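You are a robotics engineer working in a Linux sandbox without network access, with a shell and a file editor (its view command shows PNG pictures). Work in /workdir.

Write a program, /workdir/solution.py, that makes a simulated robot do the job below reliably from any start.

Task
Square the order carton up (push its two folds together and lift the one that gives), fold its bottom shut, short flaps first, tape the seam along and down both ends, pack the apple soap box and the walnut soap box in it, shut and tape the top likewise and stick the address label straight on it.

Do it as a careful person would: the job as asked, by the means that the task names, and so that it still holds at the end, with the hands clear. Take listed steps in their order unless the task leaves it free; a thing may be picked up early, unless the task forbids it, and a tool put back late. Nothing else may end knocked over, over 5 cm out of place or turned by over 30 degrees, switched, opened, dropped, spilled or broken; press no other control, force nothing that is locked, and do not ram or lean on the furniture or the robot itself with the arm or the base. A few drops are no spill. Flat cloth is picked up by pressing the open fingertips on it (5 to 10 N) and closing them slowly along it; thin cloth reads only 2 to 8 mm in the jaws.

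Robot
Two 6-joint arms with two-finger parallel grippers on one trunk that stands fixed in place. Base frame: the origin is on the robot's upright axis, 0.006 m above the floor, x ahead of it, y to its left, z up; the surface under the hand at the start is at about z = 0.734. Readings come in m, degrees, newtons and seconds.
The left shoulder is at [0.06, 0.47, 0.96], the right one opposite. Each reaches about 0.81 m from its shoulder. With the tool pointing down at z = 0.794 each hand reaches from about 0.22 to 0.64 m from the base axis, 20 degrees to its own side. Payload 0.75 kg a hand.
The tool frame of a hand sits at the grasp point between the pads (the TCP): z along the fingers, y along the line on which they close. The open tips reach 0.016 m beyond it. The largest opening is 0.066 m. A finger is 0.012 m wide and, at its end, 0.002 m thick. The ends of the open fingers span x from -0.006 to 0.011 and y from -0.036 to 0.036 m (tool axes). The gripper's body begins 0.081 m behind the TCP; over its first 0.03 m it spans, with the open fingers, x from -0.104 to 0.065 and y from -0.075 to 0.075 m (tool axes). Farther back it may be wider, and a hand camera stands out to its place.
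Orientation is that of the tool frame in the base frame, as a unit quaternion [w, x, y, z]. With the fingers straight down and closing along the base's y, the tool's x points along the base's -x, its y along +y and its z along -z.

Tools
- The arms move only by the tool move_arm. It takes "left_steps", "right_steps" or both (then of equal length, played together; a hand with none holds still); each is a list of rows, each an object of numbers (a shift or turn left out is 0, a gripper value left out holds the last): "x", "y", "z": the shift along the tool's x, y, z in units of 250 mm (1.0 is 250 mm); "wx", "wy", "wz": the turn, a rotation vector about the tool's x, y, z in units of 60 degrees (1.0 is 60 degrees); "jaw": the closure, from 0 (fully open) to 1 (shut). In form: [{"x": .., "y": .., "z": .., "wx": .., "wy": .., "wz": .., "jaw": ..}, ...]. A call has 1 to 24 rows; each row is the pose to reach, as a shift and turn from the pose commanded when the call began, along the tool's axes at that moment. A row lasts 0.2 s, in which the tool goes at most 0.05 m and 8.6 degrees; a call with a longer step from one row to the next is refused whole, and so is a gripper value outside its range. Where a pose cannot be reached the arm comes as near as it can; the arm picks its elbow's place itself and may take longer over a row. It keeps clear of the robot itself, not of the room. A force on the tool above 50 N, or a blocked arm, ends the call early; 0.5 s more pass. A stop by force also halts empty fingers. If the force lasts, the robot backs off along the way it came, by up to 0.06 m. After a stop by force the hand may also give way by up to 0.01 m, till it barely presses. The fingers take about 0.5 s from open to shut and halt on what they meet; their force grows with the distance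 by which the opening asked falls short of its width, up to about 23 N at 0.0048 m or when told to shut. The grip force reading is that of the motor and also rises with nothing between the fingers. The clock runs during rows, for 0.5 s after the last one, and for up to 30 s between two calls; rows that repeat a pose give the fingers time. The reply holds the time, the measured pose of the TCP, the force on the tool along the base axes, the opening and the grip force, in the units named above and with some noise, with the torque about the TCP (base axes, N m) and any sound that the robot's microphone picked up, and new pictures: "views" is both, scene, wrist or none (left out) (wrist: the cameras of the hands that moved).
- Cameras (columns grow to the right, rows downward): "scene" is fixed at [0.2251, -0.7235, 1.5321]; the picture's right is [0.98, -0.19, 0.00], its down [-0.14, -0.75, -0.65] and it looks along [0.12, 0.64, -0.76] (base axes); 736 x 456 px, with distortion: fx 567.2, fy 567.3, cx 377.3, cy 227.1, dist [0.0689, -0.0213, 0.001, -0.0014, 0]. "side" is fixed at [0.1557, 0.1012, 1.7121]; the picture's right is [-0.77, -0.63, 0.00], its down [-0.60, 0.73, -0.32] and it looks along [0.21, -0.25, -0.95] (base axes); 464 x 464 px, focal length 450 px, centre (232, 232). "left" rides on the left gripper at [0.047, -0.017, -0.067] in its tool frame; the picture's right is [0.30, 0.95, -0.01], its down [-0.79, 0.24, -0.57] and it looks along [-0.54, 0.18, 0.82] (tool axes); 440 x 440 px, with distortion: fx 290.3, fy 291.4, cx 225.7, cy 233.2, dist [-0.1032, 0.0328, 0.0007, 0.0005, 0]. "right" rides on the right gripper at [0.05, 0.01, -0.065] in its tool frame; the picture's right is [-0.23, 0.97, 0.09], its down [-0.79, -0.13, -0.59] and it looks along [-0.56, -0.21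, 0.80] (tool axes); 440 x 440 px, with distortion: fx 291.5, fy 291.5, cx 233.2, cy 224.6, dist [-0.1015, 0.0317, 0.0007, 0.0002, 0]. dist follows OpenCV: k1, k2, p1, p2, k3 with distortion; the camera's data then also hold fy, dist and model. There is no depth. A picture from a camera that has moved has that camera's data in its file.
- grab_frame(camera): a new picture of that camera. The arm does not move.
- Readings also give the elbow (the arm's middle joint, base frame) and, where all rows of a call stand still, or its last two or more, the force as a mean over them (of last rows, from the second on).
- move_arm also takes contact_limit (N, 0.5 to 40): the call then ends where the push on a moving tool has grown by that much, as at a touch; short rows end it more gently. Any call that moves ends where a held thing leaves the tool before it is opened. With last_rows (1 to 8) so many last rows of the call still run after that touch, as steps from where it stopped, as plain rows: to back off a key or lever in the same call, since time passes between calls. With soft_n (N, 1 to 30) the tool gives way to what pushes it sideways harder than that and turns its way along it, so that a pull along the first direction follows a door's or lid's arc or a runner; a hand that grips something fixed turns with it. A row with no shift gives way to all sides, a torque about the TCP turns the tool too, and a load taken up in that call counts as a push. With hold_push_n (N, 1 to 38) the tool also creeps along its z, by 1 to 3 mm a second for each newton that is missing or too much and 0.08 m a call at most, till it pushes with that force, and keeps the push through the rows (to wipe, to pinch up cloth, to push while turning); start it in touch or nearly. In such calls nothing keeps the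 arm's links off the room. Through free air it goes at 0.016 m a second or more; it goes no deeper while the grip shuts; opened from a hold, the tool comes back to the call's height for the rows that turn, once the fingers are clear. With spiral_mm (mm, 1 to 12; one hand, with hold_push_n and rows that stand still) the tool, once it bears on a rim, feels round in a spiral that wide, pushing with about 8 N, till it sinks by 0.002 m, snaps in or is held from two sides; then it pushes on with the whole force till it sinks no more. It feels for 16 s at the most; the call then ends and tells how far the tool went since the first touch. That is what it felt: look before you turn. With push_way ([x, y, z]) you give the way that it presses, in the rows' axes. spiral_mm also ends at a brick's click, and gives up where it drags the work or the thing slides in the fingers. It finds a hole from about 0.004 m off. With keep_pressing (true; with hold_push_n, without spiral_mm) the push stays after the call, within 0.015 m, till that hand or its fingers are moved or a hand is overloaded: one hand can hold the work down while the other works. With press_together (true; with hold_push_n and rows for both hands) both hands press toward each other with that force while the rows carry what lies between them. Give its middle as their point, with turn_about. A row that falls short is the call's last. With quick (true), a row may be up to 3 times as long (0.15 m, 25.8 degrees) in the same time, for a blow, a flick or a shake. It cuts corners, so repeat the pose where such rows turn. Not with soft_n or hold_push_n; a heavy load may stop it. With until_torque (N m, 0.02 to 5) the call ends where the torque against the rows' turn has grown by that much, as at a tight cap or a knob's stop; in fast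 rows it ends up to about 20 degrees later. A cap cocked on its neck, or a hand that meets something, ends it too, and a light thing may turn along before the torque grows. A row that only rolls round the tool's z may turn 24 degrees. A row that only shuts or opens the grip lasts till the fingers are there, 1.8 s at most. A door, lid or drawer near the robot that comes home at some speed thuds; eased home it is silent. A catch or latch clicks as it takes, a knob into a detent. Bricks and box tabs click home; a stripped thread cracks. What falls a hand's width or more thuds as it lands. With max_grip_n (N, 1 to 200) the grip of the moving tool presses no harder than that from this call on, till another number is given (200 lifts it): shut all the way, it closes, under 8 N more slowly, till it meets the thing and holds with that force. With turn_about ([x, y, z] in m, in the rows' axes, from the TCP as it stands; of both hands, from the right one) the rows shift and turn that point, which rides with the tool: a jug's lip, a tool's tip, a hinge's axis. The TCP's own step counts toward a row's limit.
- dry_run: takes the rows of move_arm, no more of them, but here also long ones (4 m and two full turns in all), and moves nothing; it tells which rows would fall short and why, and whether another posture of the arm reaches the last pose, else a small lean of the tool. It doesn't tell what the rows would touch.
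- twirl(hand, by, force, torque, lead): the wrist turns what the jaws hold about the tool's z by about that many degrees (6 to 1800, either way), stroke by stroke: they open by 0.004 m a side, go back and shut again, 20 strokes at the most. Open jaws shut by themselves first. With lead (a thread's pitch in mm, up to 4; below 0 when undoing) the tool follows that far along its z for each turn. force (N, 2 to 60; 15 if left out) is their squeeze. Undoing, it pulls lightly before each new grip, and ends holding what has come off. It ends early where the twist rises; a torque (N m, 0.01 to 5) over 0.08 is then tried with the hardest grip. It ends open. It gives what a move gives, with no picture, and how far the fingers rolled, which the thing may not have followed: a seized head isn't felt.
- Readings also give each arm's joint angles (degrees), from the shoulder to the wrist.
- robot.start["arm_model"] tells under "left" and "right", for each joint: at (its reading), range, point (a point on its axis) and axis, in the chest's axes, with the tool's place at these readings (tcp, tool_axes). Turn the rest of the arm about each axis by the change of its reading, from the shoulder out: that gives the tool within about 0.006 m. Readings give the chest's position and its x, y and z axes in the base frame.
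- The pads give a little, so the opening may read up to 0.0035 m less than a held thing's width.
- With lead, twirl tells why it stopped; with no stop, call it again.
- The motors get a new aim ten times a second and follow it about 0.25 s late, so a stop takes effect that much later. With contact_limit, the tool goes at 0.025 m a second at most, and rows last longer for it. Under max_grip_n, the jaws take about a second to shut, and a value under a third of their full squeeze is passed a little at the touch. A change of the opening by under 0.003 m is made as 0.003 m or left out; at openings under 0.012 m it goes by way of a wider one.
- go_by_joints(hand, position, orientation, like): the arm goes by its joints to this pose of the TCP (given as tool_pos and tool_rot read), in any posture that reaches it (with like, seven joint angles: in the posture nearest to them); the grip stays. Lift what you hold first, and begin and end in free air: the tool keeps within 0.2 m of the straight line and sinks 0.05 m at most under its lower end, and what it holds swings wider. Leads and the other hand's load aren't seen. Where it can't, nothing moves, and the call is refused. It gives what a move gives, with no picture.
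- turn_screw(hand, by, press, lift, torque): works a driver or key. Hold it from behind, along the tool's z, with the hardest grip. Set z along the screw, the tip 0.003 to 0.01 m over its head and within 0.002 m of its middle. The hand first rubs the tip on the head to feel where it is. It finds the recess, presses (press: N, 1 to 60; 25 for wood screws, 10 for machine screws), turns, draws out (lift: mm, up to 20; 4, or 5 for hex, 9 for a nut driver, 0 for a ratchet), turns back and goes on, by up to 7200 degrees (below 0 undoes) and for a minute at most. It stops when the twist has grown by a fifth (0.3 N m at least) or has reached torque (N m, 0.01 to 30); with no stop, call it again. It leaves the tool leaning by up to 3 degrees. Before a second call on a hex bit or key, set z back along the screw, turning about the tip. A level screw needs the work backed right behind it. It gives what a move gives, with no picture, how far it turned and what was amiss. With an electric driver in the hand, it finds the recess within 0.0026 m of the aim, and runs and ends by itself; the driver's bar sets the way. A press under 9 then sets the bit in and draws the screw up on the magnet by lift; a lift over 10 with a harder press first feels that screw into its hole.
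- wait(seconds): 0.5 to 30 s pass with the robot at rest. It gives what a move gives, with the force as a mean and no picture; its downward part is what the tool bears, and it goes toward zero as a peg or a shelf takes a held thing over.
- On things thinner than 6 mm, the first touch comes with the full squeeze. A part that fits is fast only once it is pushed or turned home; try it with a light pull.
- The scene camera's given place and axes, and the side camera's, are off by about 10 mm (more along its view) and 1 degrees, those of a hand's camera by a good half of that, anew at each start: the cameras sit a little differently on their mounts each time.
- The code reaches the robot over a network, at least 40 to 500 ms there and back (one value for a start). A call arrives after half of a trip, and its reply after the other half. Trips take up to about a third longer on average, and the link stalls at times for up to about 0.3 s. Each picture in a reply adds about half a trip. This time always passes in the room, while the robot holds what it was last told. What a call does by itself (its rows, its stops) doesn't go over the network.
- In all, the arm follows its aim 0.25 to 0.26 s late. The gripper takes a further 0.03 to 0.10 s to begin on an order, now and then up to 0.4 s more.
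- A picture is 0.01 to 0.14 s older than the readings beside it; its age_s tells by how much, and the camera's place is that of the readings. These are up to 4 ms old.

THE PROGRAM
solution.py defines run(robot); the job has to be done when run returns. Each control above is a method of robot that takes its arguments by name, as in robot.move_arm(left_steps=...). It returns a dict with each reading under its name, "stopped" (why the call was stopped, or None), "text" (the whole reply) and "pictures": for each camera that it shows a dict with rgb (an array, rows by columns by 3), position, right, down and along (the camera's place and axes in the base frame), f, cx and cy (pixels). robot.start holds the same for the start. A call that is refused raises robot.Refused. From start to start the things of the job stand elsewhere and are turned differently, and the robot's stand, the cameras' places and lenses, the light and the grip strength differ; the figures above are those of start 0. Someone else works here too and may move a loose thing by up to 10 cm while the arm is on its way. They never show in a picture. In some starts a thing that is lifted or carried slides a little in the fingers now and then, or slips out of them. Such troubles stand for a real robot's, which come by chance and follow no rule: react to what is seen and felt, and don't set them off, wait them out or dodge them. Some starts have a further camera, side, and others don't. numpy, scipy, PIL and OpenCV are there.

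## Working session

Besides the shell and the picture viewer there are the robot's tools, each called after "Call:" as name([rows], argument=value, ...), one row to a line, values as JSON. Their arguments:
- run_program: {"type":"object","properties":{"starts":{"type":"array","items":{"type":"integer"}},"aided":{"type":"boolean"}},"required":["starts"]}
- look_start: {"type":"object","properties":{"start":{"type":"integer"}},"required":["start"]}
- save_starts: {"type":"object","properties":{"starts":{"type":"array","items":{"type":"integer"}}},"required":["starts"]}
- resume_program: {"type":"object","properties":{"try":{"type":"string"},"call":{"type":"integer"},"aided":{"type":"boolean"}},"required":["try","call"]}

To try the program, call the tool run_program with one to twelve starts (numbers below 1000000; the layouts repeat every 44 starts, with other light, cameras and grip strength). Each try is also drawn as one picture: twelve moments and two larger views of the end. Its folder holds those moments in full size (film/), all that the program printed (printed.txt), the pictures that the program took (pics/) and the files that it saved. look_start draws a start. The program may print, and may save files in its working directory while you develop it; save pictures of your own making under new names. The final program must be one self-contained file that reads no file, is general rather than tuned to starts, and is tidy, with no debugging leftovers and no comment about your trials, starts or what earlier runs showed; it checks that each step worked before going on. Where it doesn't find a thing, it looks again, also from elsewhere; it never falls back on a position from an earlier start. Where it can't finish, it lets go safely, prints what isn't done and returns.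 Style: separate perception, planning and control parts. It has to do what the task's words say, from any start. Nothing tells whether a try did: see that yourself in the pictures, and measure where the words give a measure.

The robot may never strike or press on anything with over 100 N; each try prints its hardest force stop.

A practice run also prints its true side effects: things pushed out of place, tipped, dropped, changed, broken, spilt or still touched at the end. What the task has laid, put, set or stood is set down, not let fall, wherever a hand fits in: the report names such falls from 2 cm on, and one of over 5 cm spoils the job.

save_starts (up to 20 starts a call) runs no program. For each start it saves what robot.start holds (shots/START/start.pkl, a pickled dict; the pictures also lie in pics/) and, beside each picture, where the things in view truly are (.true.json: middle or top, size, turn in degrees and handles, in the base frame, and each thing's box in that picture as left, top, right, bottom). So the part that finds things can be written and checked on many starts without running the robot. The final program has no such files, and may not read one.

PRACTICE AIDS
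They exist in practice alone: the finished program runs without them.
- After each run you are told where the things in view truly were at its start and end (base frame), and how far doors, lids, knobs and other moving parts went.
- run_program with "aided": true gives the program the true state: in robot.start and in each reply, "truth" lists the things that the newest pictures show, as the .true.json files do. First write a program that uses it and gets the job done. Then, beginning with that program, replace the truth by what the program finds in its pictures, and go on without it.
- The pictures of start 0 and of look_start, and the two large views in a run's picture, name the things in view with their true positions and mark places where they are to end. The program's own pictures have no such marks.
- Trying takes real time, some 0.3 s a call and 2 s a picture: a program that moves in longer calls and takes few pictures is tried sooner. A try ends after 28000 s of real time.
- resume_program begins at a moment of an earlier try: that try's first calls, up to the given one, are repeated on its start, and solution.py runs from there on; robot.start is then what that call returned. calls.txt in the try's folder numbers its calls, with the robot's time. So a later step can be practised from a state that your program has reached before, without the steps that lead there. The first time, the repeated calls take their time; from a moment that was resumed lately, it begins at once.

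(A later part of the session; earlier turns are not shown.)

```bash
cd /workdir && cat src/65_skills.py src/66_skills2.py src/70_control.py
```

```text
# ======================================================================================
# Planning: the motions of the job
# ======================================================================================

def tool_at(point, R, aside=0.0):
    """The tool's pose when the point lies at its fingertips, so far aside along its y."""
    return pose(point - R @ [0, aside, TIP], R)


def leaning(toward, degrees):
    """The direction of fingers that point down while the hand leans this way."""
    return -UP * cos(degrees) - toward * sin(degrees)


def toward_shoulder(hand, point):
    return level(Arm(hand).shoulder - point)


def backed(T, distance):
    return T @ pose(-distance * UP)


def soap_grasp(soap, hand, side, lean, tilt):
    """Across the soap's width; the hand leans toward its shoulder, along the soap and a little across it."""
    along, across = (axis * np.sign(axis @ toward_shoulder(hand, soap.place)) for axis in soap.T[:3, :2].T)
    return pose(soap.place + 0.021 * UP, axes(leaning(along, lean) - across * sin(tilt), side * across))


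def moving_soap(soap, hand, side, lean, tilt, goal, height):
    """Phases: down to the soap; over to the goal; up again."""
    grasp = soap_grasp(soap, hand, side, lean, tilt)
    there = goal.T @ inverse(soap.T) @ grasp
    motion = Motion(hand, shifted(grasp, 0.06 * UP), OPEN, soap.solids(), cost=goal.cost + 0.005 * lean + 0.04 * tilt + 5 * height)
    motion.to(grasp, step=0.012).then().by(height * UP, gap=0, step=0.012, carry=True)
    motion.to(shifted(there, height * UP), carry=True).to(there, step=0.008, carry=True)
    return motion.then().by(0.06 * UP, gap=OPEN)


def nudging(gun, lean, roll, way):
    """The open fingertips push the tape gun along the table by its roll."""
    ahead = unit(way)
    touch = tool_at(apply(gun.T, Gun.roll) - 0.05 * ahead, axes(leaning(-ahead, lean), roll * np.cross(ahead, UP)))
    motion = Motion("right", shifted(touch, 0.06 * UP - 0.03 * ahead), OPEN, gun.solids(), cost=20 * np.linalg.norm(way) - 0.01 * lean)
    motion.by(-0.06 * UP).to(touch, step=0.008).to(force=4 * ahead, rows=2).by(way, step=0.008, carry=True)
    return motion.by(-0.02 * ahead, force=0).by(0.06 * UP)


def sliding(carton, along, lean, roll, goal):
    """A pad of each hand takes a fold of the flat carton, and they slide it to the goal."""
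    outward = np.outer([-1, 1], carton.T[:3, 0])
    folds = apply(carton.T, [(-LENGTH / 2, along, 0.003), (LENGTH / 2 + WIDTH, along, 0.005)])
    touch = [tool_at(fold, axes(leaning(out, degrees), side * out), side * OPEN / 2)
             for fold, out, degrees, side in zip(folds, outward, (lean, 15), (roll, -1))]
    motion = Motion(HANDS, shifted(touch, 0.008 * outward + 0.05 * UP), OPEN, carton.solids(), cost=4 * abs(along) + 0.01 * lean)
    motion.by(-0.05 * UP, step=0.01).to(touch, force=-5 * outward, rows=5)
    motion.to(goal.T @ inverse(carton.T) @ touch, step=0.008, turn=2, carry=True)
    return motion.by(0.008 * outward, force=0, rows=3).by(0.05 * UP)


SLIDING_CHOICES = dict(along=(0, 0.04, -0.04, 0.1, -0.1), lean=(12, 28, 44), roll=(1, -1))
SQUARING_PUSH = np.array([(10, 16, 2), (20, 8, 2), (30, 5, 1), (60, 3, -0.5), (90, 3, -1.5)]).T  # at a corner angle: in and up (N)


def squaring(carton, along, lean, swing, roll, until, raised=0.0):
    """The left fingertips stop the one fold while the outer pad of the right hand pushes the other toward it and lifts it.

    A first, short stroke pushes on the cut edge of the upper wall, where the flat carton gives. The second takes the
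    fold from lower down and brings it upright; then the right hand's inner fingertip takes over on top, the left
    hand gives way, and the walls are pressed over, so that they spring back to about square.
    Phases: down beside the folds; push and lift a little; on to the end; off.
    """
    u, v = carton.T[:3, :2].T
    out, short, foot = rotation(UP, swing) @ -u, until <= 60, carton.place + along * v

    def fold(corner):
        return foot + (LENGTH / 2 + WIDTH * cos(corner)) * u + (CARD + WIDTH * sin(corner)) * UP

    def stop(corner, away=0 * UP):
        return tool_at(foot - (LENGTH / 2 + 0.003) * u + 0.001 * UP + away, axes(leaning(out, max(lean, corner - 52)), roll * out))

    def pushing(corner, clear=0.0, above=0.0, hard=1.0):
        offset = (0.0011 + raised) * UP if short else (CARD * sin(corner) - 0.012 * min(cos(corner), 0.36)) * u - (0.012 + CARD * cos(corner)) * UP
        pad = tool_at(fold(corner) + offset + clear * u + above * UP, axes(leaning(u, 20), -u), -OPEN / 2)
        push, lift = (np.interp(corner, SQUARING_PUSH[0], row) for row in SQUARING_PUSH[1:])
        forces = np.array([push * u - UP * np.interp(corner, (30, 60), (4, 1)), lift * UP - push * u]) * hard * (not clear)
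        return dict(T=[stop(corner, above * UP - clear / 2 * u), pad], force=forces, work=carton.changed(corner=corner).solids())

    def pressing(corner, left, tilt=2, force=7):
        tip = tool_at(fold(corner) + 0.005 * UP - 0.059 * u, axes(leaning(u, tilt), -u), OPEN / 2)
        forces = [0 * UP, -force * (UP + u * np.interp(corner, (90, 135), (0.4, -0.4)))]
        return dict(T=[left, tip], force=forces, work=carton.changed(corner=corner).solids())

    motion = Motion(HANDS, gap=(0, OPEN), **pushing(carton.corner, 0.012, 0.05), cost=10 * abs(along) + 0.02 * abs(lean - 30) + 0.015 * swing)
    motion.to(**pushing(carton.corner, 0.012), step=0.01).to(force=[-3 * UP, 0 * UP], rows=2).then()
    motion.to(**pushing(carton.corner), rows=10 if short else 5).to(rows=2)
    for corner in (5, 10, 20, 30, 40):
        motion.to(**pushing(max(corner, carton.corner)), step=0.005)
    motion.then()
    for corner in np.linspace(max(50, carton.corner), until, 2 if short else 5):
        motion.to(**pushing(corner), step=0.008)
    if short:
        return motion.then().to(**pushing(40, hard=0), step=0.008).to(**pushing(22, hard=0), step=0.008).to(**pushing(22, 0.012, 0.06))
    away = stop(0, 0.15 * UP - 0.05 * u)
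    motion.to(**pressing(until, stop(until), 14), rows=4).to(**pressing(until, stop(until)), rows=3)
    motion.to(**pressing(until, stop(until, 0.004 * UP - 0.018 * u)), rows=3).to(**pressing(until, away), step=0.03)
    for corner in (100, 110, 120, 130, 137):
        motion.to(**pressing(corner, away), step=0.009)
    motion.then()
    for corner, force in ((120, 5), (105, 4), (92, 3), (80, 1)):
        motion.to(**pressing(corner, away, force=force), step=0.012)
    return motion.by([0 * UP, 0.06 * UP], force=0)


SQUARING_CHOICES = dict(along=(0, -0.03, 0.03), lean=(30, 24, 45), swing=(0, 25), roll=(1, -1), until=[88])


def squaring_plan(planner, carton):
    """Where to square the carton up, if the loose things are out of the way, and the motions that this takes."""
    loose = ("carton", "gun", *Soap.tints)
    needs = Boxes.spanning((-0.2, -0.11, -0.08, 0.03, 0, 0.1), (0.26, 0.35, -0.04, 0.04, 0, 0.15), (-0.13, 0.26, -0.13, 0.13, 0, 0.15))
    goals = [carton.moved(by, np.clip(-85 - carton.yaw, -20, 20)) for by in product(spread(0.15, 0.025), repeat=2) if np.hypot(*by) > 0.02]
    T, furniture = np.array([goal.T for goal in goals]), planner.furniture(loose)
    costs = sum(weight * (0.02 - needs[k:k + 1].at(T).clearance(furniture, 0.02)) for k, weight in enumerate((15, 40, 60)))
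    costs += 25 * np.maximum(np.linalg.norm((T @ [-LENGTH / 2, 0, 0, 1])[:, :2] - Arm("left").shoulder[:2], axis=1) - 0.6, 0)
    costs += [3 * apart(goal, carton) + 200 * max(0.07 - planner.on_table(goal.walls()[:, :3, 3]), 0) for goal in goals]
    plans = []
    for goal in [carton] + [goals[k] for k in np.argsort(costs)[:10]]:
        motions = [] if goal is carton else [planner.best(alternatives(sliding, carton, goal=[goal], **SLIDING_CHOICES), loose)]
        if all(motions):
            motions.append(planner.best(alternatives(squaring, goal.moved(0.012 * Y), **SQUARING_CHOICES), loose))
        if all(motions):
            plans.append((motions[-1].cost + 0.8 * len(motions), goal, motions))
            if len(plans) == 3 or motions[-1].cost < 3.2:
                break
    if not plans:
        raise Trouble("no room to square the carton up")
    return min(plans, key=lambda plan: plan[0])[1:]


def room_from(thing, zones):
    return min(thing.solids().clearance(zone, 0.07).min() for zone in zones)


def free_places(planner, name, zones, spots, count=6):
    """The nearest of the spots where a soap box is clear of the zones and the other things."""
    soap, furniture, places = planner.things[name], planner.furniture([name]), []
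    for (x, y), turn in product(spots, (0, 45, -45, 90, -90)):
        goal = soap.changed(x=x, y=y, yaw=soap.yaw + turn)
        room = room_from(goal, (furniture, *zones))
        if room > 0.03 and planner.on_table(goal.solids().corners()) > 0.012:
            places.append(goal.changed(cost=2 * np.linalg.norm(goal.place - soap.place) + abs(turn) / 300 + 15 * (0.07 - room)))
    return sorted(places, key=lambda place: place.cost)[:count]


def wall_for(hand, carton, walls):
    """Of two opposite walls, the one on this hand's side."""
    return max(walls, key=lambda wall: carton.walls()[wall, 1, 1] * Arm(hand).sign)


def turning_over(carton, styles, walls, turn, goal, height):
    """The open fingertips squeeze two opposite walls, and turn the carton over in the air about the line between them.

    A hand's style is its roll, and its tilt about its two fingertips at the start and at the end. goal is where the
    middle of the carton is to be, and by how much it is to be turned about the vertical.
    Phases: squeeze; lift; turn and set down; off.
    """
    middle, axis = carton.middle[:3, 3], level(carton.walls()[wall_for("right", carton, walls), :3, 1])
    place, yaw = goal

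    def key(part, at, clear=0.0):
        moved, T, forces = pose(at - middle) @ about(middle, UP, part * yaw) @ about(middle, axis, part * turn), [], []
        for hand, (roll, *tilts) in styles.items():
            wall = carton.walls()[wall_for(hand, carton, walls)]
            inward = wall[:3, 1]
            line = unit(np.cross(UP, inward))
            R = axes(rotation(line, np.interp(part, (0, 1), tilts)) @ inward, roll * line)
            T.append(moved @ tool_at(wall[:3, 3] - (0.004 + clear) * inward, R))
            forces.append(moved[:3, :3] @ inward * (0 if clear else 7))
        return dict(T=T, force=forces, work=carton.solids().at(moved))

    cost = 2 * height + sum(0.01 * (abs(first) + abs(last)) for _, first, last in styles.values())
    motion = Motion(styles, gap=0.06, **key(0, middle, 0.035), cost=cost)
    motion.to(**key(0, middle, 0.003), step=0.01).to(**key(0, middle), rows=6).to(rows=2).then()
    motion.to(**key(0, middle + 0.03 * UP), step=0.004).then()
    for part in np.linspace(0, 1, abs(turn) // 15 + 1):
        motion.to(**key(part, (middle + part * (place - middle)) * [1, 1, 0] + (carton.table + height) * UP), step=0.01, turn=4)
    motion.to(**key(1, place + 0.015 * UP), step=0.01).to(**key(1, place - 0.002 * UP), step=0.004).then()
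    return motion.to(**key(1, place, 0.002), rows=6).to(**key(1, place, 0.035), step=0.012)


TURNING_STYLES = list(product((1, -1), (15, 35), (-30, -10, 15, 35)))


def carrying(carton, hand, flap, lean, roll, goal):
    """Phases: down over an upright flap; with the carton hanging by it to the goal; off."""
    panel = carton.solids().T[4 + flap]
    grasp = panel @ pose((FLAP / 2 - 0.015) * UP, axes(leaning(X, lean), roll * Y))
    there = goal.T @ inverse(carton.T) @ grasp
    motion = Motion(hand, shifted(grasp, 0.055 * UP), 0.035, carton.solids(), cost=0.01 * abs(lean) + 0.5 * (flap % 2))
    motion.to(grasp, step=0.012).then().by(0.025 * UP, gap=0, step=0.005, carry=True)
    motion.to(shifted(there, 0.025 * UP), step=0.01, turn=3, carry=True).to(there, step=0.005, carry=True)
    return motion.then().by(0.055 * UP, gap=0.035)


def folding(carton, styles, flaps):
    """Each hand lays its outer pad on one of two opposite flaps, and they fold them in together.

    The short flaps are pressed far into the carton, so that they spring back to level. A hand's style is its roll,
    its lean outward and along the crease, and its place along the crease. Phases: down; fold; ease off.
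    """
    short = flaps == SHORT
    hinges = {hand: carton.hinges()[wall_for(hand, carton, flaps)] for hand in styles}
    gap = 0.034

    def key(angle, hard=1.0, clear=0.0, above=0.0):
        T, forces = [], []
        for hand, (roll, lean, sideways, along) in styles.items():
            crease, inward, _, hinge = hinges[hand][:3].T
            crease = crease * np.sign(crease @ Y) * -Arm(hand).sign
            bend = max(angle, min(carton.flaps[wall_for(hand, carton, flaps)], 85))
            push = cos(bend) * inward - sin(bend) * UP
            lever = np.interp(bend, (100, 140), (0.05, 0.037)) if short else 0.052
            spot = hinge + along * crease + lever * (cos(bend) * UP + sin(bend) * inward) - (0.003 + clear) * push + above * UP
            R = rotation(np.cross(UP, crease), sideways) @ axes(leaning(-inward, np.interp(bend, (100, 140), (lean, 2))), roll * inward)
            T.append(tool_at(spot, R, -roll * gap / 2))
            forces.append(hard * (0.2 if short else 0.33) / lever * (push - crease * cos(bend) * along / (WIDTH / 2 - 0.7 * lever * sin(bend))))
        return dict(T=T, force=forces, gap=gap, work=carton.changed(**{f"flap{k}": angle for k in flaps}).solids())

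    cost = sum(0.01 * (lean + abs(sideways)) + 15 * along for _, lean, sideways, along in styles.values())
    motion = Motion(styles, **key(0, 0, 0.012, 0.05), cost=cost)
    motion.to(**key(0, 0, 0.012), step=0.012).then().to(**key(0, 0), rows=3).to(**key(10), rows=5)
    for angle in range(20, 101 if short else 91, 10):
        motion.to(**key(angle), rows=2)
    if short:
        gap = 0.016
        for angle in (110, 125, 140, 152):
            motion.to(**key(angle), rows=3)
    motion.then()
    for angle, hard in ((135, 0.6), (115, 0.3), (90, 0)) if short else ((70, 0.4), (52, 0)):
        motion.to(**key(angle, hard), rows=3)
    return motion.by(0.06 * UP)


FOLDING_STYLES = {SHORT: list(product((1, -1), (20, 28), (0, -8, 8), [0])),
                  LONG: list(product((1, -1), (15, 30, 42), (0, 15, 30), (0.025, 0.045)))}


def gun_grip(pivot):
    """The tool's pose on the tape gun's handle."""
    return pose((-0.034, -0.0175, 0.028), axes(leaning(-X, pivot), -Y))


def taping(carton, grip, first, last):
    """The roller starts on one end wall, goes up it, along the seam and down the other end wall, where the tape is cut.

    The handle's slope (from level and ahead) goes from first to last.
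    Phases: onto the wall; up and along a part of the seam; on and down; cut; off.
    """
    ahead = carton.T[:3, 0] * np.sign(carton.T[1, 0])
    top, end = carton.middle[:3, 3] + (HEIGHT + CARD) / 2 * UP, LENGTH / 2 + CARD

    def key(along, down, facing, slope, press=0.0, pull=0.0, clear=0.0):
        def direction(degrees):
            return cos(degrees) * ahead + sin(degrees) * UP

        R = axes(np.cross(UP, ahead), direction(slope + 90))
        gun = pose(top + along * ahead - down * UP + (0.0125 + clear) * direction(facing) - R @ Gun.roller, R)
        return dict(T=gun @ grip, force=pull * direction(facing - 90) - press * direction(facing), work=carton.solids())

    motion = Motion("right", gap=0, **key(-end, TAPE_END, 180, first, clear=0.03))
    motion.load["right"] = Gun.local_solids.at(inverse(grip))
    motion.to(**key(-end, TAPE_END, 180, first), step=0.008).to(**key(-end, TAPE_END, 180, first, 5), rows=4).to(rows=2).then()
    motion.to(**key(-end, 0, 180, first, 5, 2), step=0.006)
    for facing in (150, 120, 90):
        motion.to(**key(-end, 0, facing, first, 5, 2), rows=2)
    motion.to(**key(-0.02, 0, 90, 85, 7, 2), step=0.008).then().to(**key(end, 0, 90, last, 7, 2), step=0.008)
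    for facing in (60, 30, 0):
        motion.to(**key(end, 0, facing, last, 5, 2), rows=2)
    motion.to(**key(end, TAPE_END, 0, last, 5, 2), step=0.006).then()
    motion.to(**key(end, TAPE_END, 0, 42, 5), turn=2).then()
    return motion.to(**key(end, TAPE_END, 0, 42, clear=0.03), step=0.008)


# ======================================================================================
# Control
# ======================================================================================

ROW_NAMES, ROW_UNITS = ("x", "y", "z", "wx", "wy", "wz"), np.repeat([0.25, np.pi / 3], 3)


class Slipped(Trouble):
    """What a hand held has left it."""


class Arms:
    """Moves the arms along planned paths, making up for the friction and softness of their joints."""

    def __init__(self, robot, models):
        self.robot, self.reading, self.models = robot, robot.start, models
        self.aim = {hand: self.read_pose(hand) for hand in HANDS}  # the pose last commanded
        self.goal = {hand: self.joints(hand) for hand in HANDS}  # the posture that it should bring about
        self.gap = dict.fromkeys(HANDS, OPEN)
        self.force = dict.fromkeys(HANDS, np.zeros(3))
        self.load = dict.fromkeys(HANDS, Boxes())  # what is carried, in the tool's frame
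        self.sense = dict.fromkeys(HANDS, np.zeros(6))  # which way each joint last moved
        self.trim = dict.fromkeys(HANDS, np.zeros((2, 6)))  # the lag beyond the model's, for either sense
        self.heard = []

    def read_pose(self, hand):
        return pose(self.reading[hand + "_tool_pos"], Rotation.from_quat(np.roll(self.reading[hand + "_tool_rot"], -1)).as_matrix())

    def joints(self, hand):
        return np.radians(np.delete(self.reading[hand + "_joint angles"], 2))

    def opening(self, hand):
        return self.reading[hand + "_finger_gap"]

    def posture(self, hand):
        """The joint readings, less what the joints give unseen under load."""
        return self.joints(hand) - FLEX * self.models[hand].give(self.joints(hand), self.force[hand])

    def pose(self, hand):
        """Where the tool truly is."""
        return self.models[hand].forward(self.posture(hand))

    def target(self, hand):
        """Where the tool is meant to be."""
        return self.models[hand].forward(self.goal[hand])

    def boxes(self, hand):
        return self.models[hand].boxes(self.joints(hand), self.opening(hand), load=self.load[hand])

    def free(self, hand):
        return not len(self.load[hand].half) and not self.force[hand].any()

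    def restate(self, hand):
        """Command the aim outright, so that the rows that follow count from a known pose."""
        T = self.aim[hand]
        try:
            self.reading = self.robot.go_by_joints(hand=hand, position=T[:3, 3].tolist(), like=list(self.reading[hand + "_joint angles"]),
                                                   orientation=np.roll(Rotation.from_matrix(T[:3, :3]).as_quat(), 1).tolist())
        except self.robot.Refused:
            pass

    def command(self, hand, q, force, sense):
        """The pose to command so that the arm takes the posture q while the fingertips push with the force."""
        model = self.models[hand]
        trim = (self.trim[hand] * (1 + np.outer([-1, 1], sense))).sum(0) / 2
        q = np.clip(q + (1 + FLEX) * model.give(q, force) - model.lag(q, sense) - trim, *(LIMITS + [0.01, -0.01]).T)
        return Arm(hand).forward(np.maximum(q, [-9, -9, 0.36, -9, -9, -9]))

    def follow(self, tracks, **options):
        """Play a track of (posture, opening, force) for each of the given hands."""
        hands, rows = list(tracks), []
        last = [(self.aim[hand], self.goal[hand], self.sense[hand]) for hand in hands]
        for states in zip(*tracks.values()):
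            senses = [np.clip(sense + (q - goal) / 0.003, -1, 1) for (q, _, _), (_, goal, sense) in zip(states, last)]
            aims = np.array([self.command(hand, q, force, sense) for hand, (q, _, force), sense in zip(hands, states, senses)])
            rows.append((aims, states, senses))
            last = [(aim, q, sense) for aim, (q, _, _), sense in zip(aims, states, senses)]
        while rows:
            before = [np.array([self.aim[hand] for hand in hands])] + [row[0] for row in rows]
            rows = [(aims, *row[1:]) for start, row in zip(before, rows) for aims in steps(start, row[0], 0.049, 8.5)]
            rows = rows[self.send(hands, rows[:24], **options):]

    def send(self, hands, rows, **call):
        """One call of move_arm; gives how many of the rows were played."""
        for k, hand in enumerate(hands):
            moves = twist(inverse(self.aim[hand]) @ np.array([aims[k] for aims, _, _ in rows])) / ROW_UNITS
            call[hand + "_steps"] = [dict(zip(ROW_NAMES, move), jaw=float(np.clip(1 - states[k][1] / OPEN, 0, 1)))
                                     for move, (_, states, _) in zip(moves.tolist(), rows)]
        self.reading = self.robot.move_arm(**call)
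        self.heard.append(str(self.reading.get("heard", "")))
        stopped, where = self.reading["stopped"], re.search(r"stopped in row (\d+)", self.reading["text"])
        played = min(max(int(where.group(1)), 1), len(rows)) if stopped and where else len(rows)
        for hand, aim, state, sense in zip(hands, *rows[played - 1]):
            self.aim[hand], self.sense[hand] = self.read_pose(hand) if stopped else aim, sense
            self.goal[hand], self.gap[hand], self.force[hand] = state
        if stopped and ("left the tool" not in stopped or any(len(self.load[hand].half) for hand in hands)):
            for hand in hands:
                self.goal[hand], self.force[hand] = self.joints(hand), np.zeros(3)
            raise (Slipped if "left the tool" in stopped else Trouble)(stopped)
        return played - bool(stopped)

    def travel(self, hand, path, gap, speed=1.0):
        """Go along a path in joint space, starting and ending softly."""
        T = Arm(hand).forward(path)
        work = np.maximum(effort(T[:-1], T[1:], 0.044, 7.7), np.degrees(abs(np.diff(path, axis=0))).max(1) / 12) / speed
        count = int(work.sum()) + 3
        pace = np.minimum(np.minimum(np.arange(count) + 1, count - np.arange(count)), 3)
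        marks = np.cumsum(pace) / pace.sum() * work.sum()
        rows = np.transpose([np.interp(marks, np.r_[0, np.cumsum(work)], joint) for joint in path.T])
        self.trim[hand] = self.trim[hand] * (count < 5)
        self.follow({hand: [(q, gap if 2 * k >= count - 3 else self.gap[hand], np.zeros(3)) for k, q in enumerate(rows)]})

    def play(self, motion, *phases, back=False):
        """Play a motion, or some phases of it, from where the hands are."""
        tracks = {hand: [] for hand in motion.hands}
        T, force, gap = (np.array([now(hand) for hand in motion.hands]) for now in (self.target, self.force.get, self.gap.get))
        for key in motion.keys[::-1 if back else 1]:
            if key.phase in phases or not phases:
                way = steps(T, key.T, key.step, key.turn, key.rows)
                for part, poses in zip(np.arange(1, len(way) + 1) / len(way), way):
                    for hand, at, push, opening in zip(motion.hands, poses, force + part * (key.force - force), gap + part * (key.gap - gap)):
                        model = self.models[hand]
                        q = model.backward(at, (self.goal[hand] + model.offsets)[4] < 0)
                        if headroom(q) < -3:
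                            raise Trouble(f"the {hand} arm doesn't reach")
                        tracks[hand].append((q, opening, push))
                T, force, gap = key.T, key.force, key.gap
        self.follow(tracks)

    def here(self, hands, **how):
        """A motion that begins where the hands are."""
        hands = (hands,) if isinstance(hands, str) else hands
        return Motion(hands, *([now(hand) for hand in hands] for now in (self.target, self.gap.get)), force=[self.force[hand] for hand in hands], **how)

    def true_up(self, hands, tolerance=0.0012):
        """In free air: correct the command till the joints read as they should."""
        for _ in range(3):
            astray = [hand for hand in hands if effort(self.pose(hand), self.target(hand), tolerance, 1) > 1]
            for hand in astray:
                off, sense = self.posture(hand) - self.goal[hand], self.sense[hand]
                self.trim[hand] = self.trim[hand] + off * np.clip(1 + 0.6 * np.outer([-1, 1], sense), 0, 1)
                self.sense[hand] = np.where(abs(off) > 0.002, -np.sign(off), sense)
            if astray:
                self.follow({hand: [(self.goal[hand], self.gap[hand], self.force[hand])] for hand in astray})

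    def grip(self, hand, force=200):
        """Shut the fingers; gives the opening at which they halt."""
        self.follow({hand: [(self.goal[hand], 0.0, self.force[hand])] * 6}, max_grip_n=force)
        return self.opening(hand)

    def release(self, hand, gap=OPEN):
        self.load[hand] = Boxes()
        self.follow({hand: [(self.goal[hand], gap, self.force[hand])] * 3}, max_grip_n=200)

    def wait(self, seconds):
        self.reading = self.robot.wait(seconds=seconds)
```

```bash
cd /workdir && cat src/80_job.py src/85_steps.py src/90_run.py
```

```text
# ======================================================================================
# The job
# ======================================================================================

TABLE_GUESS = 0.737
SEARCHES = {  # where on the table to search: the thing at the middle of that area, its half size, turns and step
    "carton": (LyingCarton(0.39, -0.13, -90, TABLE_GUESS), (0.22, 0.3), (42, 3.5), 0.012),
    "leaflet": (Leaflet(0.75, -0.15, -90, TABLE_GUESS), (0.2, 0.4), (40, 4), 0.012),
    "feeder": (Feeder(0.5, 0.15, -90, TABLE_GUESS), (0.27, 0.4), (64, 8), 0.009),
    "gun": (Gun(0.46, -0.55, 10, TABLE_GUESS), (0.22, 0.22), (77, 7), 0.009),
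    **{name: (Soap(0.45, 0.1, 0, TABLE_GUESS).changed(tint=tint), (0.3, 0.45), (84, 12), 0.007) for name, tint in Soap.tints.items()}}


class Worker:
    """Looking and reaching, as all steps of the job use them."""

    def __init__(self, robot):
        self.robot, self.things = robot, {}
        self.calibration = Calibration(robot.start["pictures"])
        self.fixed = [name for name in self.calibration.cameras if name not in HANDS]
        self.arms = Arms(robot, self.calibration.arms)
        self.planner = Planner(self.arms, self.things)
        self.mounts = {hand: inverse(self.arms.read_pose(hand)) @ self.view(hand, robot.start).given for hand in HANDS}

    def view(self, camera, reply=None, margin=0.008):
        picture = (reply or self.robot.grab_frame(camera=camera))["pictures"][camera]
        joints, gaps = ({hand: read(hand) for hand in HANDS} for read in (self.arms.joints, self.arms.opening))
        return self.calibration.prepare(View(camera, picture, joints, gaps), margin)

    def look(self, *hands, margin=0.008):
        return [self.view(camera, margin=margin) for camera in (*self.fixed, *hands)]

    def go(self, hand, q, gap=None):
        gap = self.arms.gap[hand] if gap is None else gap
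        if abs(q - self.arms.goal[hand]).max() > 0.002 or gap != self.arms.gap[hand]:
            path = self.planner.route(hand, q, max(gap, self.arms.gap[hand]))
            self.arms.travel(hand, path, gap, 0.6 if len(self.arms.load[hand].half) else 1.0)

    def approach(self, motion):
        """Bring the hands to where a motion begins, the one whose place is free first."""
        moves = list(zip(motion.hands, (q[0] for q in motion.q), motion.keys[0].gap))
        moves.sort(key=lambda move: -self.arms.models[move[0]].boxes(*move[1:]).clearance(self.arms.boxes(OTHER[move[0]])))
        for move in moves:
            self.go(*move)

    def park(self, *hands):
        for hand in hands:
            q = np.radians([-25 if hand == "right" else 0, -62, 150, 0, 55, 0])
            if abs(q - self.arms.goal[hand]).max() > 0.01:
                self.go(hand, q)
                self.arms.restate(hand)

    def look_at(self, hand, target, distances=(0.25, 0.4), slant=0.4):
        self.approach(self.planner.choose("look there", self.planner.viewpoints(hand, self.mounts[hand], target, distances, slant), margin=0.035))
        return self.view(hand)

    def search(self, name, views):
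        thing, half, turns, step = SEARCHES[name]
        table = self.things["carton"].table if self.things else TABLE_GUESS
        return locate(turned(thing.changed(table=table), *turns), views, half, step, 5)

    def track(self, name, *hands, **expected):
        """Find a thing where it is expected, else round about, else from other places. Gives it as it is now."""
        thing = self.things[name] = self.things[name].changed(**expected)
        views = self.look(*hands)
        for attempt in range(5):
            found = follow(thing, views, wide=attempt > 0)
            CMP(name, found, views)  #D
            if convincing(found, views):
                self.things[name] = found
                return found
            if attempt:
                free = [hand for hand in HANDS if self.arms.free(hand)]
                if not free:
                    break
                hand = min(free, key=lambda hand: np.linalg.norm(Arm(hand).shoulder - thing.place))
                self.park(*set(free) - {hand})
                views = [self.look_at(hand, thing.solids().corners().mean((0, 1)), (0.3, 0.45))] + self.look()
        raise Trouble(f"the {name} is not to be seen")

    def reach(self, purpose, name, make, **choices):
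        """Choose a motion on a thing and go to its start. Look again from there, and follow the thing if it has moved."""
        for _ in range(4):
            before = self.things[name]
            motion = self.planner.choose(purpose, self.planner.options(make, name, before, **choices), [name])
            D(purpose, {k: v for k, v in motion.choice.items() if np.isscalar(v) or k == 'styles'}, motion.cost)  #D
            self.approach(motion)
            if apart(before, self.track(name, *motion.hands)) < 0.01:
                motion = next(alternatives(make, self.things[name], **{key: [value] for key, value in motion.choice.items()}))
                self.arms.play(Motion(motion.hands, motion.keys[0].T, motion.keys[0].gap))
                self.arms.true_up(motion.hands)
                return motion
        raise Trouble(f"the {name} doesn't stay where it is")

    def calibration_views(self, hand, carton, count=7):
        """Pictures of the flat carton from postures that differ as much as they can."""
        postures = np.zeros((0, 6))
        for farthest, slant in ((0.45, 0.6), (0.55, 0.8), (0.62, 0.9), (0.7, 0.9)):
            if len(postures) < 30:
                poses = self.planner.viewpoints(hand, self.mounts[hand], carton.middle[:3, 3], (farthest - 0.17, farthest), slant, 400)
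                q = np.reshape([motion.q[0][0] for motion in self.planner.feasible(poses, margin=0.05)], (-1, 6))
                postures = np.vstack([postures, q[(headroom(q) > 10) & (abs(q[:, 3]) < 1.7) & (abs(q[:, 4]) > 0.25)]])
        chosen = [postures[0]]
        for _ in range(count):
            chosen.append(postures[np.linalg.norm((postures[:, None] - chosen) * [2, 2, 2, 1, 1.5, 0.6], axis=2).min(1).argmax()])
        views = []
        for q in sorted(chosen[1:], key=lambda q: q[5]):
            self.go(hand, q)
            views.append(self.view(hand, margin=0.025))
        self.park(hand)
        return views

    def calibrate(self):
        """Find the errors of the arms' and cameras' readings, and the table's height, from the flat carton."""
        first = self.search("carton", [self.view(self.fixed[0], self.robot.start, 0.025)])
        self.things.update(carton=first, unexplored=Unexplored(0, 0, 0, TABLE_GUESS))
        for hand in HANDS:
            self.arms.restate(hand)
        self.park(*HANDS)
        for _ in range(3):
            views = self.look(margin=0.025)
            finds = [refine(first, views[:1])] + [self.search("carton", [view]) for view in views]
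            carton = max(finds, key=lambda find: max(evidence(find, [view]) for view in views) * resemblance(find, views))
            for hand in HANDS:
                views += self.calibration_views(hand, carton)
            carton = self.calibration.rough(carton, views)
            for view in views:
                self.calibration.prepare(view)
            carton, = self.calibration.improve([carton], views, (3, 2, 1.5, 1, 1))
            CMP("carton", carton, views)  #D
            if sum(agreement(carton, [view])[0] < 0.45 for view in views) < 2:
                self.things["carton"] = carton
                return views
            self.calibration.adopt(0 * self.calibration.x)
        raise Trouble("the flat carton is not to be found")

    def survey(self):
        """Find all the things and the table's edge, and refine the calibration on them."""
        earlier = self.calibrate()
        views, missing, table = self.look(), list(SEARCHES)[1:], self.things["carton"].table
        for scatter in (0, 0.1, 0.1):
            for hand, spots in (("left", ((0.42, 0.28), (0.42, 0.05))), ("right", ((0.46, -0.53),))):
                spots = self.planner.random.uniform(-scatter, scatter, 2) + spots
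                views += [self.look_at(hand, np.array([x, y, table]), (0.4, 0.48), 0.25) for x, y in spots]
                self.park(hand)
            for name in list(missing):
                thing = self.search(name, views)
                CMP(name, thing, views)  #D
                if convincing(thing, views):
                    self.things[name] = thing
                    missing.remove(name)
            if not missing:
                break
        if set(missing) - {"leaflet"}:
            raise Trouble("not to be found: " + ", ".join(missing))
        del self.things["unexplored"]
        things = self.calibration.improve(list(self.things.values()), earlier + views, (3, 2, 1.5, 1))
        self.things.update(zip(list(self.things), things))
        self.planner.table_edge = table_edge(things, earlier + views)
        D("edge", self.planner.table_edge[:2, [0, 3]].ravel())  #D


class Job(Worker):
    """The steps of the job. Each looks, plans, acts and checks what came of it."""

    def steps(self):
        return [("find the things", self.survey), ("make room", self.make_room), ("square the carton up", self.square)]

    def move_soap(self, name, goals):
        motion = self.reach(f"move the {name} soap", name, moving_soap, hand=HANDS, side=(1, -1), lean=(0, 20, 40), tilt=(0, 10),
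                            goal=goals, height=(0.025, 0.045, 0.09))
        hand, = motion.hands
        self.arms.play(motion, 0)
        D("grip", self.arms.grip(hand, 10))  #D
        self.arms.play(motion, 1)
        ST(hand)  #D
        self.arms.release(hand)
        self.arms.play(motion, 2)
        self.things[name] = motion.choice["goal"]
        self.track(name, hand)
        self.park(hand)

    def nudge_gun(self, zones):
        gun, right = self.things["gun"], self.things["carton"].yaw
        ways = [far * heading(right + turn) for far in np.arange(0.02, 0.15, 0.02) for turn in (0, -30, 30)]
        ways = [way for way in ways if room_from(gun.moved(way), zones) > 0.02 and self.planner.on_table(gun.place + way) > 0.05]
        self.park("left")
        motion = self.reach("push the tape gun aside", "gun", nudging, lean=(20, 10), roll=(1, -1), way=ways)
        self.arms.play(motion)
        self.things["gun"] = self.things["gun"].moved(motion.choice["way"])
        self.track("gun", "right")

    def clear_away(self, motions):
        """Put the loose things aside that are in the way of these motions."""
        zones = [self.planner.swept(motion) for motion in motions]
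        if room_from(self.things["gun"], zones) < 0.008:
            self.nudge_gun(zones)
        for name in sorted(Soap.tints, key=lambda name: -self.things[name].y):
            if room_from(self.things[name], zones) < 0.02:
                self.park(*HANDS)
                spots = np.array(list(product(np.arange(0.26, 0.62, 0.04), np.arange(0.0, 0.44, 0.04))))
                near = [spots[np.linalg.norm(spots - Arm(hand).shoulder[:2], axis=1) < 0.56] for hand in HANDS]
                self.move_soap(name, [place for spots in near for place in free_places(self.planner, name, zones, spots)])

    def make_room(self):
        for _ in range(4):
            goal, motions = squaring_plan(self.planner, self.things["carton"])
            D("goal", goal.place, [m.cost for m in motions])  #D
            self.clear_away(motions)
            if len(motions) == 1:
                return
            motion = self.reach("slide the carton", "carton", sliding, goal=[goal], **SLIDING_CHOICES)
            self.arms.play(motion)
            self.track("carton", *motion.hands, x=goal.x, y=goal.y, yaw=goal.yaw)

    def square(self):
        raised = 0.0
        for _ in range(7):
            carton = self.things["carton"]
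            if carton.corner > 66:
                return
            flat = carton.corner < 14
            choices = dict(SQUARING_CHOICES, until=[60], raised=[raised]) if flat else SQUARING_CHOICES
            motion = self.reach("square the carton up", "carton", squaring, **choices)
            self.arms.play(motion, 0)
            self.arms.true_up(["right"], 0.0008)
            ST()  #D
            self.arms.play(motion, 1)
            ST(); self.look(*HANDS); TR()  #D
            wider = np.subtract(*(np.linalg.norm((T("left") - T("right"))[:3, 3]) for T in (self.arms.pose, self.arms.target)))
            D("wider", wider)  #D
            if flat and abs(wider) > 0.013:
                raised += 0.002 * np.sign(wider)
                self.arms.play(motion, 1, 0, back=True)
                self.track("carton", *HANDS)
                continue
            self.arms.play(motion, 2)
            self.arms.wait(2 if flat else 6)
            ST(); self.look(*HANDS); TR()  #D
            self.arms.play(motion, 3)
            self.track("carton", *HANDS, corner=28 if flat else 78)
            TR(); CK("sq%d" % _)  #D
        raise Trouble("the carton doesn't stay open")


def run(robot):
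    job = Job(robot)
    for k, (words, step) in enumerate(job.steps()):
        try:
            step()
        except (Trouble, robot.Refused) as trouble:
            job.let_go()
            print(f"Gave up ({trouble}). Not done:", "; ".join(words for words, _ in job.steps()[k:]))
            return
    print("The carton is packed, taped and labelled.")
```

```bash
cd /workdir && cat src/50_perception.py && cat build.sh && ls dev && cat dev/harness.py 2>/dev/null | head -120
```

```text
# ======================================================================================
# Perception: finding things, and calibrating arms and cameras on them
# ======================================================================================

CHANCE = 0.35  # the support that an outline gets from edges that have nothing to do with it


def spread(half, step):
    count = int(half / step + 0.5)
    return np.arange(-count, count + 1) * step


def agreement(thing, views, reach=2.0, part=slice(None)):
    """How well the views bear the thing's outline out (0 to 1), and how many of its points are in sight."""
    outline, solids, support, count = thing.outline()[part], thing.solids(), 0.0, 0
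    for view in views:
        borne, clear = view.support(*view.normals(outline[view.sees(outline, solids)]), reach)
        support, count = support + borne.sum(), count + clear.sum()
    return support / max(count, 1), count


def evidence(thing, views, reach=2.0, part=slice(None)):
    share, count = agreement(thing, views, reach, part)
    return (share - 0.2) * count


def resemblance(thing, views):
    """How much of the thing shows its tint in the views, from 0 to 1."""
    alike, clear = np.sum([view.likeness(thing.patches(), thing.tint) for view in views], (0, 2))
    return alike / max(clear, 1)


def scan(variants, views, half, step, keep=4):
    """Slide each variant of a thing over the table, half (x, y) to either side; gives the best distinct finds."""
    everywhere = np.stack(np.meshgrid(spread(half[0], step), spread(half[1], step), [0.0]), -1).reshape(-1, 1, 3)
    finds = []
    for thing in variants:
        outline, solids, patches = thing.outline(), thing.solids(), thing.patches()
        colour = 0
        for view in views:
            alike, clear = view.likeness(patches[::len(patches) // 40 + 1] + everywhere, thing.tint)
            colour = colour + (alike - CHANCE * clear).mean(1)
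        likely = np.argsort(-colour)[:400]
        shifts, score = everywhere[likely], 0.6 * colour[likely]
        for view in views:
            shown = outline[view.sees(outline, solids)]
            shown = shown[::len(shown.points) // 130 + 1]
            points = (shown.points + shifts).astype(np.float32)
            at = view.project(points)
            normals = (view.project(points + 1e-3 * shown.along) - at)[..., ::-1] * [-1, 1]
            support, clear = view.support(at, normals, 1.5 + step * view.focal[0] / np.linalg.norm(view.eye - thing.place))
            score += (support - CHANCE * clear).sum(1) / max(len(shown.points), 1)
        for _ in range(keep):
            shift = shifts[score.argmax(), 0]
            finds.append((score.max(), thing.moved(shift)))
            score[np.linalg.norm(shifts[:, 0] - shift, axis=1) < 1.5 * step] = -9
    best = []
    for _, thing in sorted(finds, key=lambda find: -find[0]):
        if len(best) < keep and all(apart(thing, other) > 1.3 * step for other in best):
            best.append(thing)
    return best


def apart(thing, other):
    """How far two states of a thing are from each other, at the most."""
    return np.linalg.norm(thing.solids().corners() - other.solids().corners(), axis=-1).max()


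def refine(thing, views, reaches=(5, 3, 2, 1.3, 1), **doubts):
    """Fit the thing's place, and further values that are named with their doubt, to the views."""
    doubts = {"x": 0.01, "y": 0.01, "yaw": 5, **doubts}
    cameras = [view.T for view in views]

    def moved(x):
        return thing.changed(**{name: getattr(thing, name) + doubt * step for (name, doubt), step in zip(doubts.items(), x)})

    return moved(settle(lambda x: (moved(x).outline(), moved(x).solids(), cameras), np.zeros(len(doubts)), views, reaches))


def locate(variants, views, half, step, keep=4, **doubts):
    """The best fit, starting from what a scan finds and from the middle variant."""
    return max((refine(thing, views, **doubts) for thing in [variants[len(variants) // 2], *scan(variants, views, half, step, keep)]),
               key=lambda thing: evidence(thing, views) * (0.2 + resemblance(thing, views)))


def turned(thing, half, step):
    return [thing.changed(yaw=thing.yaw + by) for by in spread(half, step)]


def follow(thing, views, wide):
    """Find a thing again close to where it is expected, or in a wide area round that."""
    half, step, turns = (0.14, 0.009, (42, 6)) if wide else (0.02, 0.005, (6, 3))
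    if isinstance(thing, Soap) and wide:
        turns = 84, 12
    if not isinstance(thing, Carton) or thing.corner < 5:
        return locate(turned(thing, *turns), views, (half, half), step, 3)
    corners = np.clip(thing.corner + spread(36 if wide else 12, 6), 2, 135)
    variants = [variant.changed(corner=corner) for variant in turned(thing, *turns) for corner in corners]
    return locate(variants, views, (half, half), step, 3, corner=5, **{f"flap{k}": 4 for k in range(4)})


def convincing(thing, views):
    share, count = agreement(thing, views)
    return share > 0.47 and count > 35 and resemblance(thing, views) > 0.3


def table_edge(things, views):
    """The table's near edge, as a frame whose x points onto the table: the line at which the table's colour begins."""
    solids, table = sum((thing.solids() for thing in things), Boxes()).grown(0.006), things[0].table
    xs, ys, best = np.arange(0.12, 0.45, 0.005), np.arange(-0.55, 0.38, 0.015), (-1, None)
    points = np.stack(np.meshgrid(xs, ys, [table]), -1).reshape(-1, 3)
    seen, alike = 0, 0
    for view in views:
        at = view.index(view.project(points))
        shown, hue = view.clear[at] & ~hidden(points, view.eye, solids), view.tone[at] @ [1, -1, 0]
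        usual = hue[shown & (points[:, 0] > 0.36)]
        if len(usual) > 50:
            seen, alike = seen + shown, alike + shown * (hue > 0.6 * np.median(usual))
    wood = ((alike > 0.7 * seen) | hidden(points, points.mean(0) + 9 * UP, solids)).reshape(len(ys), len(xs))
    for turn in spread(12, 1):
        profile = np.mean([np.interp(xs - y * sin(turn), xs, row) for y, row in zip(ys, wood)], 0)
        rise = ndimage.gaussian_filter1d(profile, 2, order=1)
        if rise.max() > best[0]:
            best = rise.max(), pose((xs[rise.argmax()], 0, table), rotation(UP, turn))
    return best[1]


class Calibration:
    """What the readings get wrong: each arm's base and joint zeros, and how each camera sits."""

    ARM = np.r_[[0.006] * 3, [0.008] * 3, np.radians([1.2, 1, 1, 4, 2.5, 4])]
    HAND_CAMERA = np.r_[0.004, 0.004, 0.007, [0.008] * 3]
    FIXED_CAMERA = np.r_[0.008, 0.008, 0.015, [0.015] * 3]

    def __init__(self, cameras):
        self.cameras = list(cameras)
        self.arms = {hand: Arm(hand) for hand in HANDS}
        self.adopt(np.zeros(24 + 6 * len(self.cameras)))

    def adopt(self, x):
        self.x = x
        for arm, errors in zip(self.arms.values(), x[:24].reshape(2, 12) * self.ARM):
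            arm.base, arm.offsets = pose(arm.shoulder) @ untwist(errors[:6]), errors[6:]
        doubts = [self.HAND_CAMERA if name in HANDS else self.FIXED_CAMERA for name in self.cameras]
        self.mounts = dict(zip(self.cameras, untwist(x[24:].reshape(-1, 6) * doubts)))

    def true_poses(self, views):
        poses = np.array([view.given @ self.mounts[view.name] for view in views])
        for hand, arm in self.arms.items():
            own = [k for k, view in enumerate(views) if view.name == hand]
            if own:
                q = np.array([views[k].joints[hand] for k in own])
                poses[own] = arm.forward(q) @ inverse(Arm(hand).forward(q)) @ poses[own]
        return poses

    def prepare(self, view, margin=0.008, also=Boxes()):
        """Put a view's camera where it truly is, and leave the robot out of its picture."""
        view.T = self.true_poses([view])[0]
        hulls = [STAND.grown(0.004).corners(), also.corners()]
        for hand, arm in self.arms.items():
            q, gap = view.joints[hand], view.gaps[hand]
            own = hand == view.name
            hulls.append(apply(arm.forward(q), finger_wedges(gap)) if own else arm.boxes(q, gap).grown(margin).corners())
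        view.cover(np.concatenate(hulls))
        return view

    def improve(self, things, views, reaches, steady=0.15):
        """Fit the errors, the table's height and the places of the things to the views, all together."""
        count = len(self.x)

        def moved(x):
            steps = x[count + 1:].reshape(-1, 3) * (0.03, 0.03, 5)
            return [thing.changed(x=thing.x + dx, y=thing.y + dy, yaw=thing.yaw + turn, table=things[0].table + 0.03 * x[count])
                    for thing, (dx, dy, turn) in zip(things, steps)]

        def arrange(x):
            self.adopt(x[:count])
            now = moved(x)
            return Outline.joined([thing.outline() for thing in now]), sum((thing.solids() for thing in now), Boxes()), self.true_poses(views)

        return moved(settle(arrange, np.r_[self.x, np.zeros(1 + 3 * len(things))], views, reaches, steady))

    def rough(self, carton, views):
        """A first calibration, from fitting each view's camera to the flat carton on its own."""
        poses = [pose_over(carton, view) for view in views]
        weights = np.array([np.clip(evidence(carton, [view]) / 30, 0, 1) for view in views])
        marks = carton.outline().points[::40]

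        def sights(cameras):
            return (marks - cameras[:, None, :3, 3]) @ cameras[:, :3, :3]

        wanted = sights(np.array(poses))

        def misfit(x):
            self.adopt(x[4:])
            cameras = pose(x[:3] * 0.02) @ about(carton.place, UP, x[3] * 2) @ self.true_poses(views)
            off = (sights(cameras) - wanted).reshape(len(views), -1) / (0.004 * np.sqrt(len(marks)))
            size = (off * off).sum(1, keepdims=True) + 1e-9
            return np.r_[x, (2 * weights[:, None] * off * np.sqrt(6 * np.log1p(size / 6) / size)).ravel()]

        x = least_squares(misfit, np.zeros(4 + len(self.x))).x
        self.adopt(x[4:])
        place = carton.place - x[:3] * 0.02
        return carton.changed(x=place[0], y=place[1], table=place[2], yaw=carton.yaw - x[3] * 2)


def pose_over(thing, view):
    """Find a camera's pose from a thing in its picture, though its reading may be off by ten degrees."""
    outline, solids = thing.outline(), thing.solids()
    shown = outline[view.sees(outline, solids)][::3]
    span = 11 if view.name in HANDS else 2
    turns = np.stack(np.meshgrid(spread(span, 1), spread(span, 1), spread(span, 2.5)), -1).reshape(-1, 3)
    turns = Rotation.from_rotvec(np.radians(turns)).as_matrix()
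    support, clear = view.support(view.pixels((shown.points - view.eye) @ view.T[:3, :3] @ turns), view.normals(shown)[1], 7)
    start = view.T @ pose(R=turns[(support - CHANCE * clear).sum(1).argmax()])
    settle(lambda x: (outline, solids, [start @ untwist(x * np.repeat([0.006, 0.03], 3))]), np.zeros(6), [view], (6, 4, 3, 2, 1.3, 1))
    return view.T
#!/bin/bash
# build.sh final | build.sh [LAST step count] [RESUME ck path] [experiment file]
cd /workdir
if [ "$1" = final ]; then cat src/*.py | grep -v '#D$' > solution.py; else
cat src/*.py dev/harness.py dev/why.py > solution.py
echo "LAST = ${1:-99}; RESUME = '/workdir/${2}'" >> solution.py
[ -n "$3" ] && cat "$3" >> solution.py
[ -n "$2" ] && python -c "
import pickle,sys
exec(open('/workdir/solution.py').read()); n,k,j=pickle.load(open(RESUME,'rb')); print('resume at call',n,'step',k,'clock',j.arms.reading['clock'])"
fi
python -m py_compile solution.py && wc -l solution.py
base0.py
base1.py
cal0.py
cal1.py
cal2.py
cal3.pkl
cal3.py
cal4.py
cal5.pkl
cal7.pkl
calls.py
col.py
d.sh
e.sh
exp_core.py
find1.py
harness.py
kfit.py
lag.py
layouts.pkl
layouts.py
lib.py
m.sh
mock.py
mock0.py
mock_more.py
mockbot.py
mont.py
p.sh
rect.py
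sub.py
t1.py
t2.py
th0.py
th1.py
top.py
u.py
v.py
why.py


# ---- dev harness ----
import pickle, sys, types, traceback, time, glob, os
np.set_printoptions(precision=3, suppress=True, linewidth=200)
_m = types.ModuleType('sol'); sys.modules['sol'] = _m
for _k, _v in list(globals().items()):
    if isinstance(_v, type) and _v.__module__ == Worker.__module__ or _k == 'Worker': setattr(_m, _k, _v)
for _v in list(vars(_m).values()):
    if isinstance(_v, type): _v.__module__ = 'sol'
class Proxy:
    def __init__(s, r): s.r = r; s.start = r.start; s.Refused = r.Refused; s.n = 0; s.truth = {}; s.fresh = set(); s.note(r.start); s.job = None; s.log = open('log.pkl', 'wb'); s.nv = 0
    def note(s, r):
        for t in r.get('truth') or []: n = t['name'].replace('order carton ', ''); s.truth[n] = t; s.fresh.add(n)
    def __getattr__(s, name):
        def call(**k):
            s.n += 1; r = getattr(s.r, name)(**k)
            if name != 'grab_frame': s.fresh = set()
            s.note(r); a = s.job.arms
            if name == 'grab_frame':
                c = k['camera']; pic = dict(r['pictures'][c]); pic['rgb'] = cv2.imencode('.png', pic['rgb'], [cv2.IMWRITE_PNG_COMPRESSION, 1])[1]
                e = dict(n=s.n, cam=c, pic=pic, truth=r.get('truth'), read={k: v for k, v in a.reading.items() if k not in ('pictures', 'text', 'truth')}, force=dict(a.force), things={n: (type(t).__name__, vars(t)) for n, t in s.job.things.items()}, cal=s.job.calibration.x, cams=s.job.calibration.cameras)
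            else:
                e = dict(n=s.n, call=name, read={k: v for k, v in r.items() if k not in ('pictures', 'truth')}, hands=[h for h in HANDS if h + '_steps' in k])
                if r.get('stopped') or r.get('heard'): D('!', r.get('stopped') or '', r.get('heard') or '')
            pickle.dump(e, s.log); s.log.flush()
            return r
        return call
_dbg = None
def D(*a):
    _dbg.write('%d %.0fs ' % (PX.n, PX.job.arms.reading['clock']) + ' '.join(str(np.round(x, 3) if isinstance(x, float) else x) for x in a) + '\n'); _dbg.flush()
def TR(tag=''):
    T = PX.truth; S = sorted(PX.fresh)
    D('  >>', tag, ' '.join(''.join(w[0] for w in n.replace('back', 'K').split()) + '=%.0f' % T[n]['now'] for n in S if abs(T[n].get('now', 0)) > 2 and n not in ('back wall', 'right wall')), *[(n[:8], T[n]['centre'], T[n].get('yaw'), T[n].get('tilt')) for n in SHOW if n in S])
def ST(*hands):
    a = PX.job.arms
    for h in hands or HANDS: D('  ', h[0], a.pose(h)[:3, 3], 'err', ((a.pose(h) - a.target(h))[:3, 3] * 1e3).round(), '%.0fdeg' % effort(a.pose(h), a.target(h), 9, 1), 'F', a.reading[h + '_wrist_force'], 'gap', a.opening(h))
def DRAW(tag, views, *things):
    ims = []
    for v in views:
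        im = v.rgb.copy(); im[~v.clear, 2] = im[~v.clear, 2] // 2 + 70; P = np.vstack([t.outline().points[v.sees(t.outline(), t.solids())] for t in things]); u = v.project(P)
        lo, hi = np.clip(u.min(0) - 25, 0, v.size - 60).astype(int), np.clip(u.max(0) + 25, 60, v.size).astype(int); sc = 500 / (hi - lo).max()
        im = cv2.warpAffine(im, np.array([[sc, 0, -sc * lo[0]], [0, sc, -sc * lo[1]]]), (500, 500), flags=cv2.INTER_CUBIC)
        for p in (u - lo) * sc:
            if abs(p).max() < 3000: cv2.circle(im, tuple((p * 8).astype(int)), 7, (0, 255, 0), -1, cv2.LINE_AA, 3)
        cv2.putText(im, '%d %s' % (PX.n, tag), (3, 15), 0, .5, (255, 255, 255)); ims.append(im)
    cv2.imwrite('d%03d_%s.jpg' % (PX.n, tag), np.hstack(ims)[:, :, ::-1])
TRUE = {'carton': 'order carton', 'feeder': 'label feeder', 'gun': 'red tape gun', 'apple': 'apple soap box', 'walnut': 'walnut soap box'}
def CMP(name, t, views):
    g = PX.truth.get(TRUE.get(name)); o = ''
    if g and (TRUE[name] in PX.fresh or name == 'feeder'):
        C = t.solids().T[[0, 2], :3, 3] if name == 'carton' else [t.place + UP * g['size'][2] / 2]
        o = ('err', min(((c - g['centre']) * 1e3 for c in C), key=np.linalg.norm).round(), '%.1f' % wrap(t.yaw - g['yaw'], 180))
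    D('  see', name, {k: round(float(v), 3 if k in 'xytable' else 1) for k, v in vars(t).items() if np.isscalar(v)}, 'agr', [(round(float(a), 2), int(n)) for a, n in (agreement(t, [v]) for v in views)], 'res %.2f' % resemblance(t, views), *o); DRAW(name, views, t)
def CK(tag):
    j = PX.job; keep = j.robot; j.robot = j.arms.robot = None; views = vars(j).pop('views', None)
    pickle.dump((PX.n, STEP[0], j), open('ck_%s.pkl' % tag, 'wb')); j.robot = j.arms.robot = keep; D('CK', tag)
    if views is not None: j.views = views
SHOW = ['order carton']; STEP = [0]
def run(robot):
    global PX, _dbg
    PX = Proxy(robot); _dbg = open('dbg.txt', 'w'); first = 0; t0 = time.process_time()
    if robot.start['clock'] > 0:
        PX.n, first, job = pickle.load(open(RESUME, 'rb')); job.robot = job.arms.robot = PX
        assert abs(job.arms.reading['clock'] - robot.start['clock']) < 40, (job.arms.reading['clock'], robot.start['clock'])
        if 'left_tool_pos' in robot.start: job.arms.reading = robot.start
    else: job = Job(PX)
    PX.job = job; STEP[0] = first
    try:
        for k, (words, step) in list(enumerate(job.steps()))[first:LAST]:
            STEP[0] = k; D('=====', k, words); step(); STEP[0] = k + 1; CK(str(k + 1))
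        if 'experiment' in globals(): experiment(job)
    except Exception as e:
        D(traceback.format_exc()); print('FAILED in step', STEP[0], repr(e)[:150])
    print('clock %.0f calls %d cpu %.0f' % (job.arms.reading['clock'], PX.n, time.process_time() - t0))
def STEPWISE(job, motion, *phases, every=1, cams=('scene',)):
    keys = [k for k in motion.keys if k.phase in phases or not phases]
    for i in range(0, len(keys), every):
        m = copy.copy(motion); m.keys = keys[i:i + every]; job.arms.play(m); ST(*motion.hands); [job.view(c) for c in cams]; TR()
```

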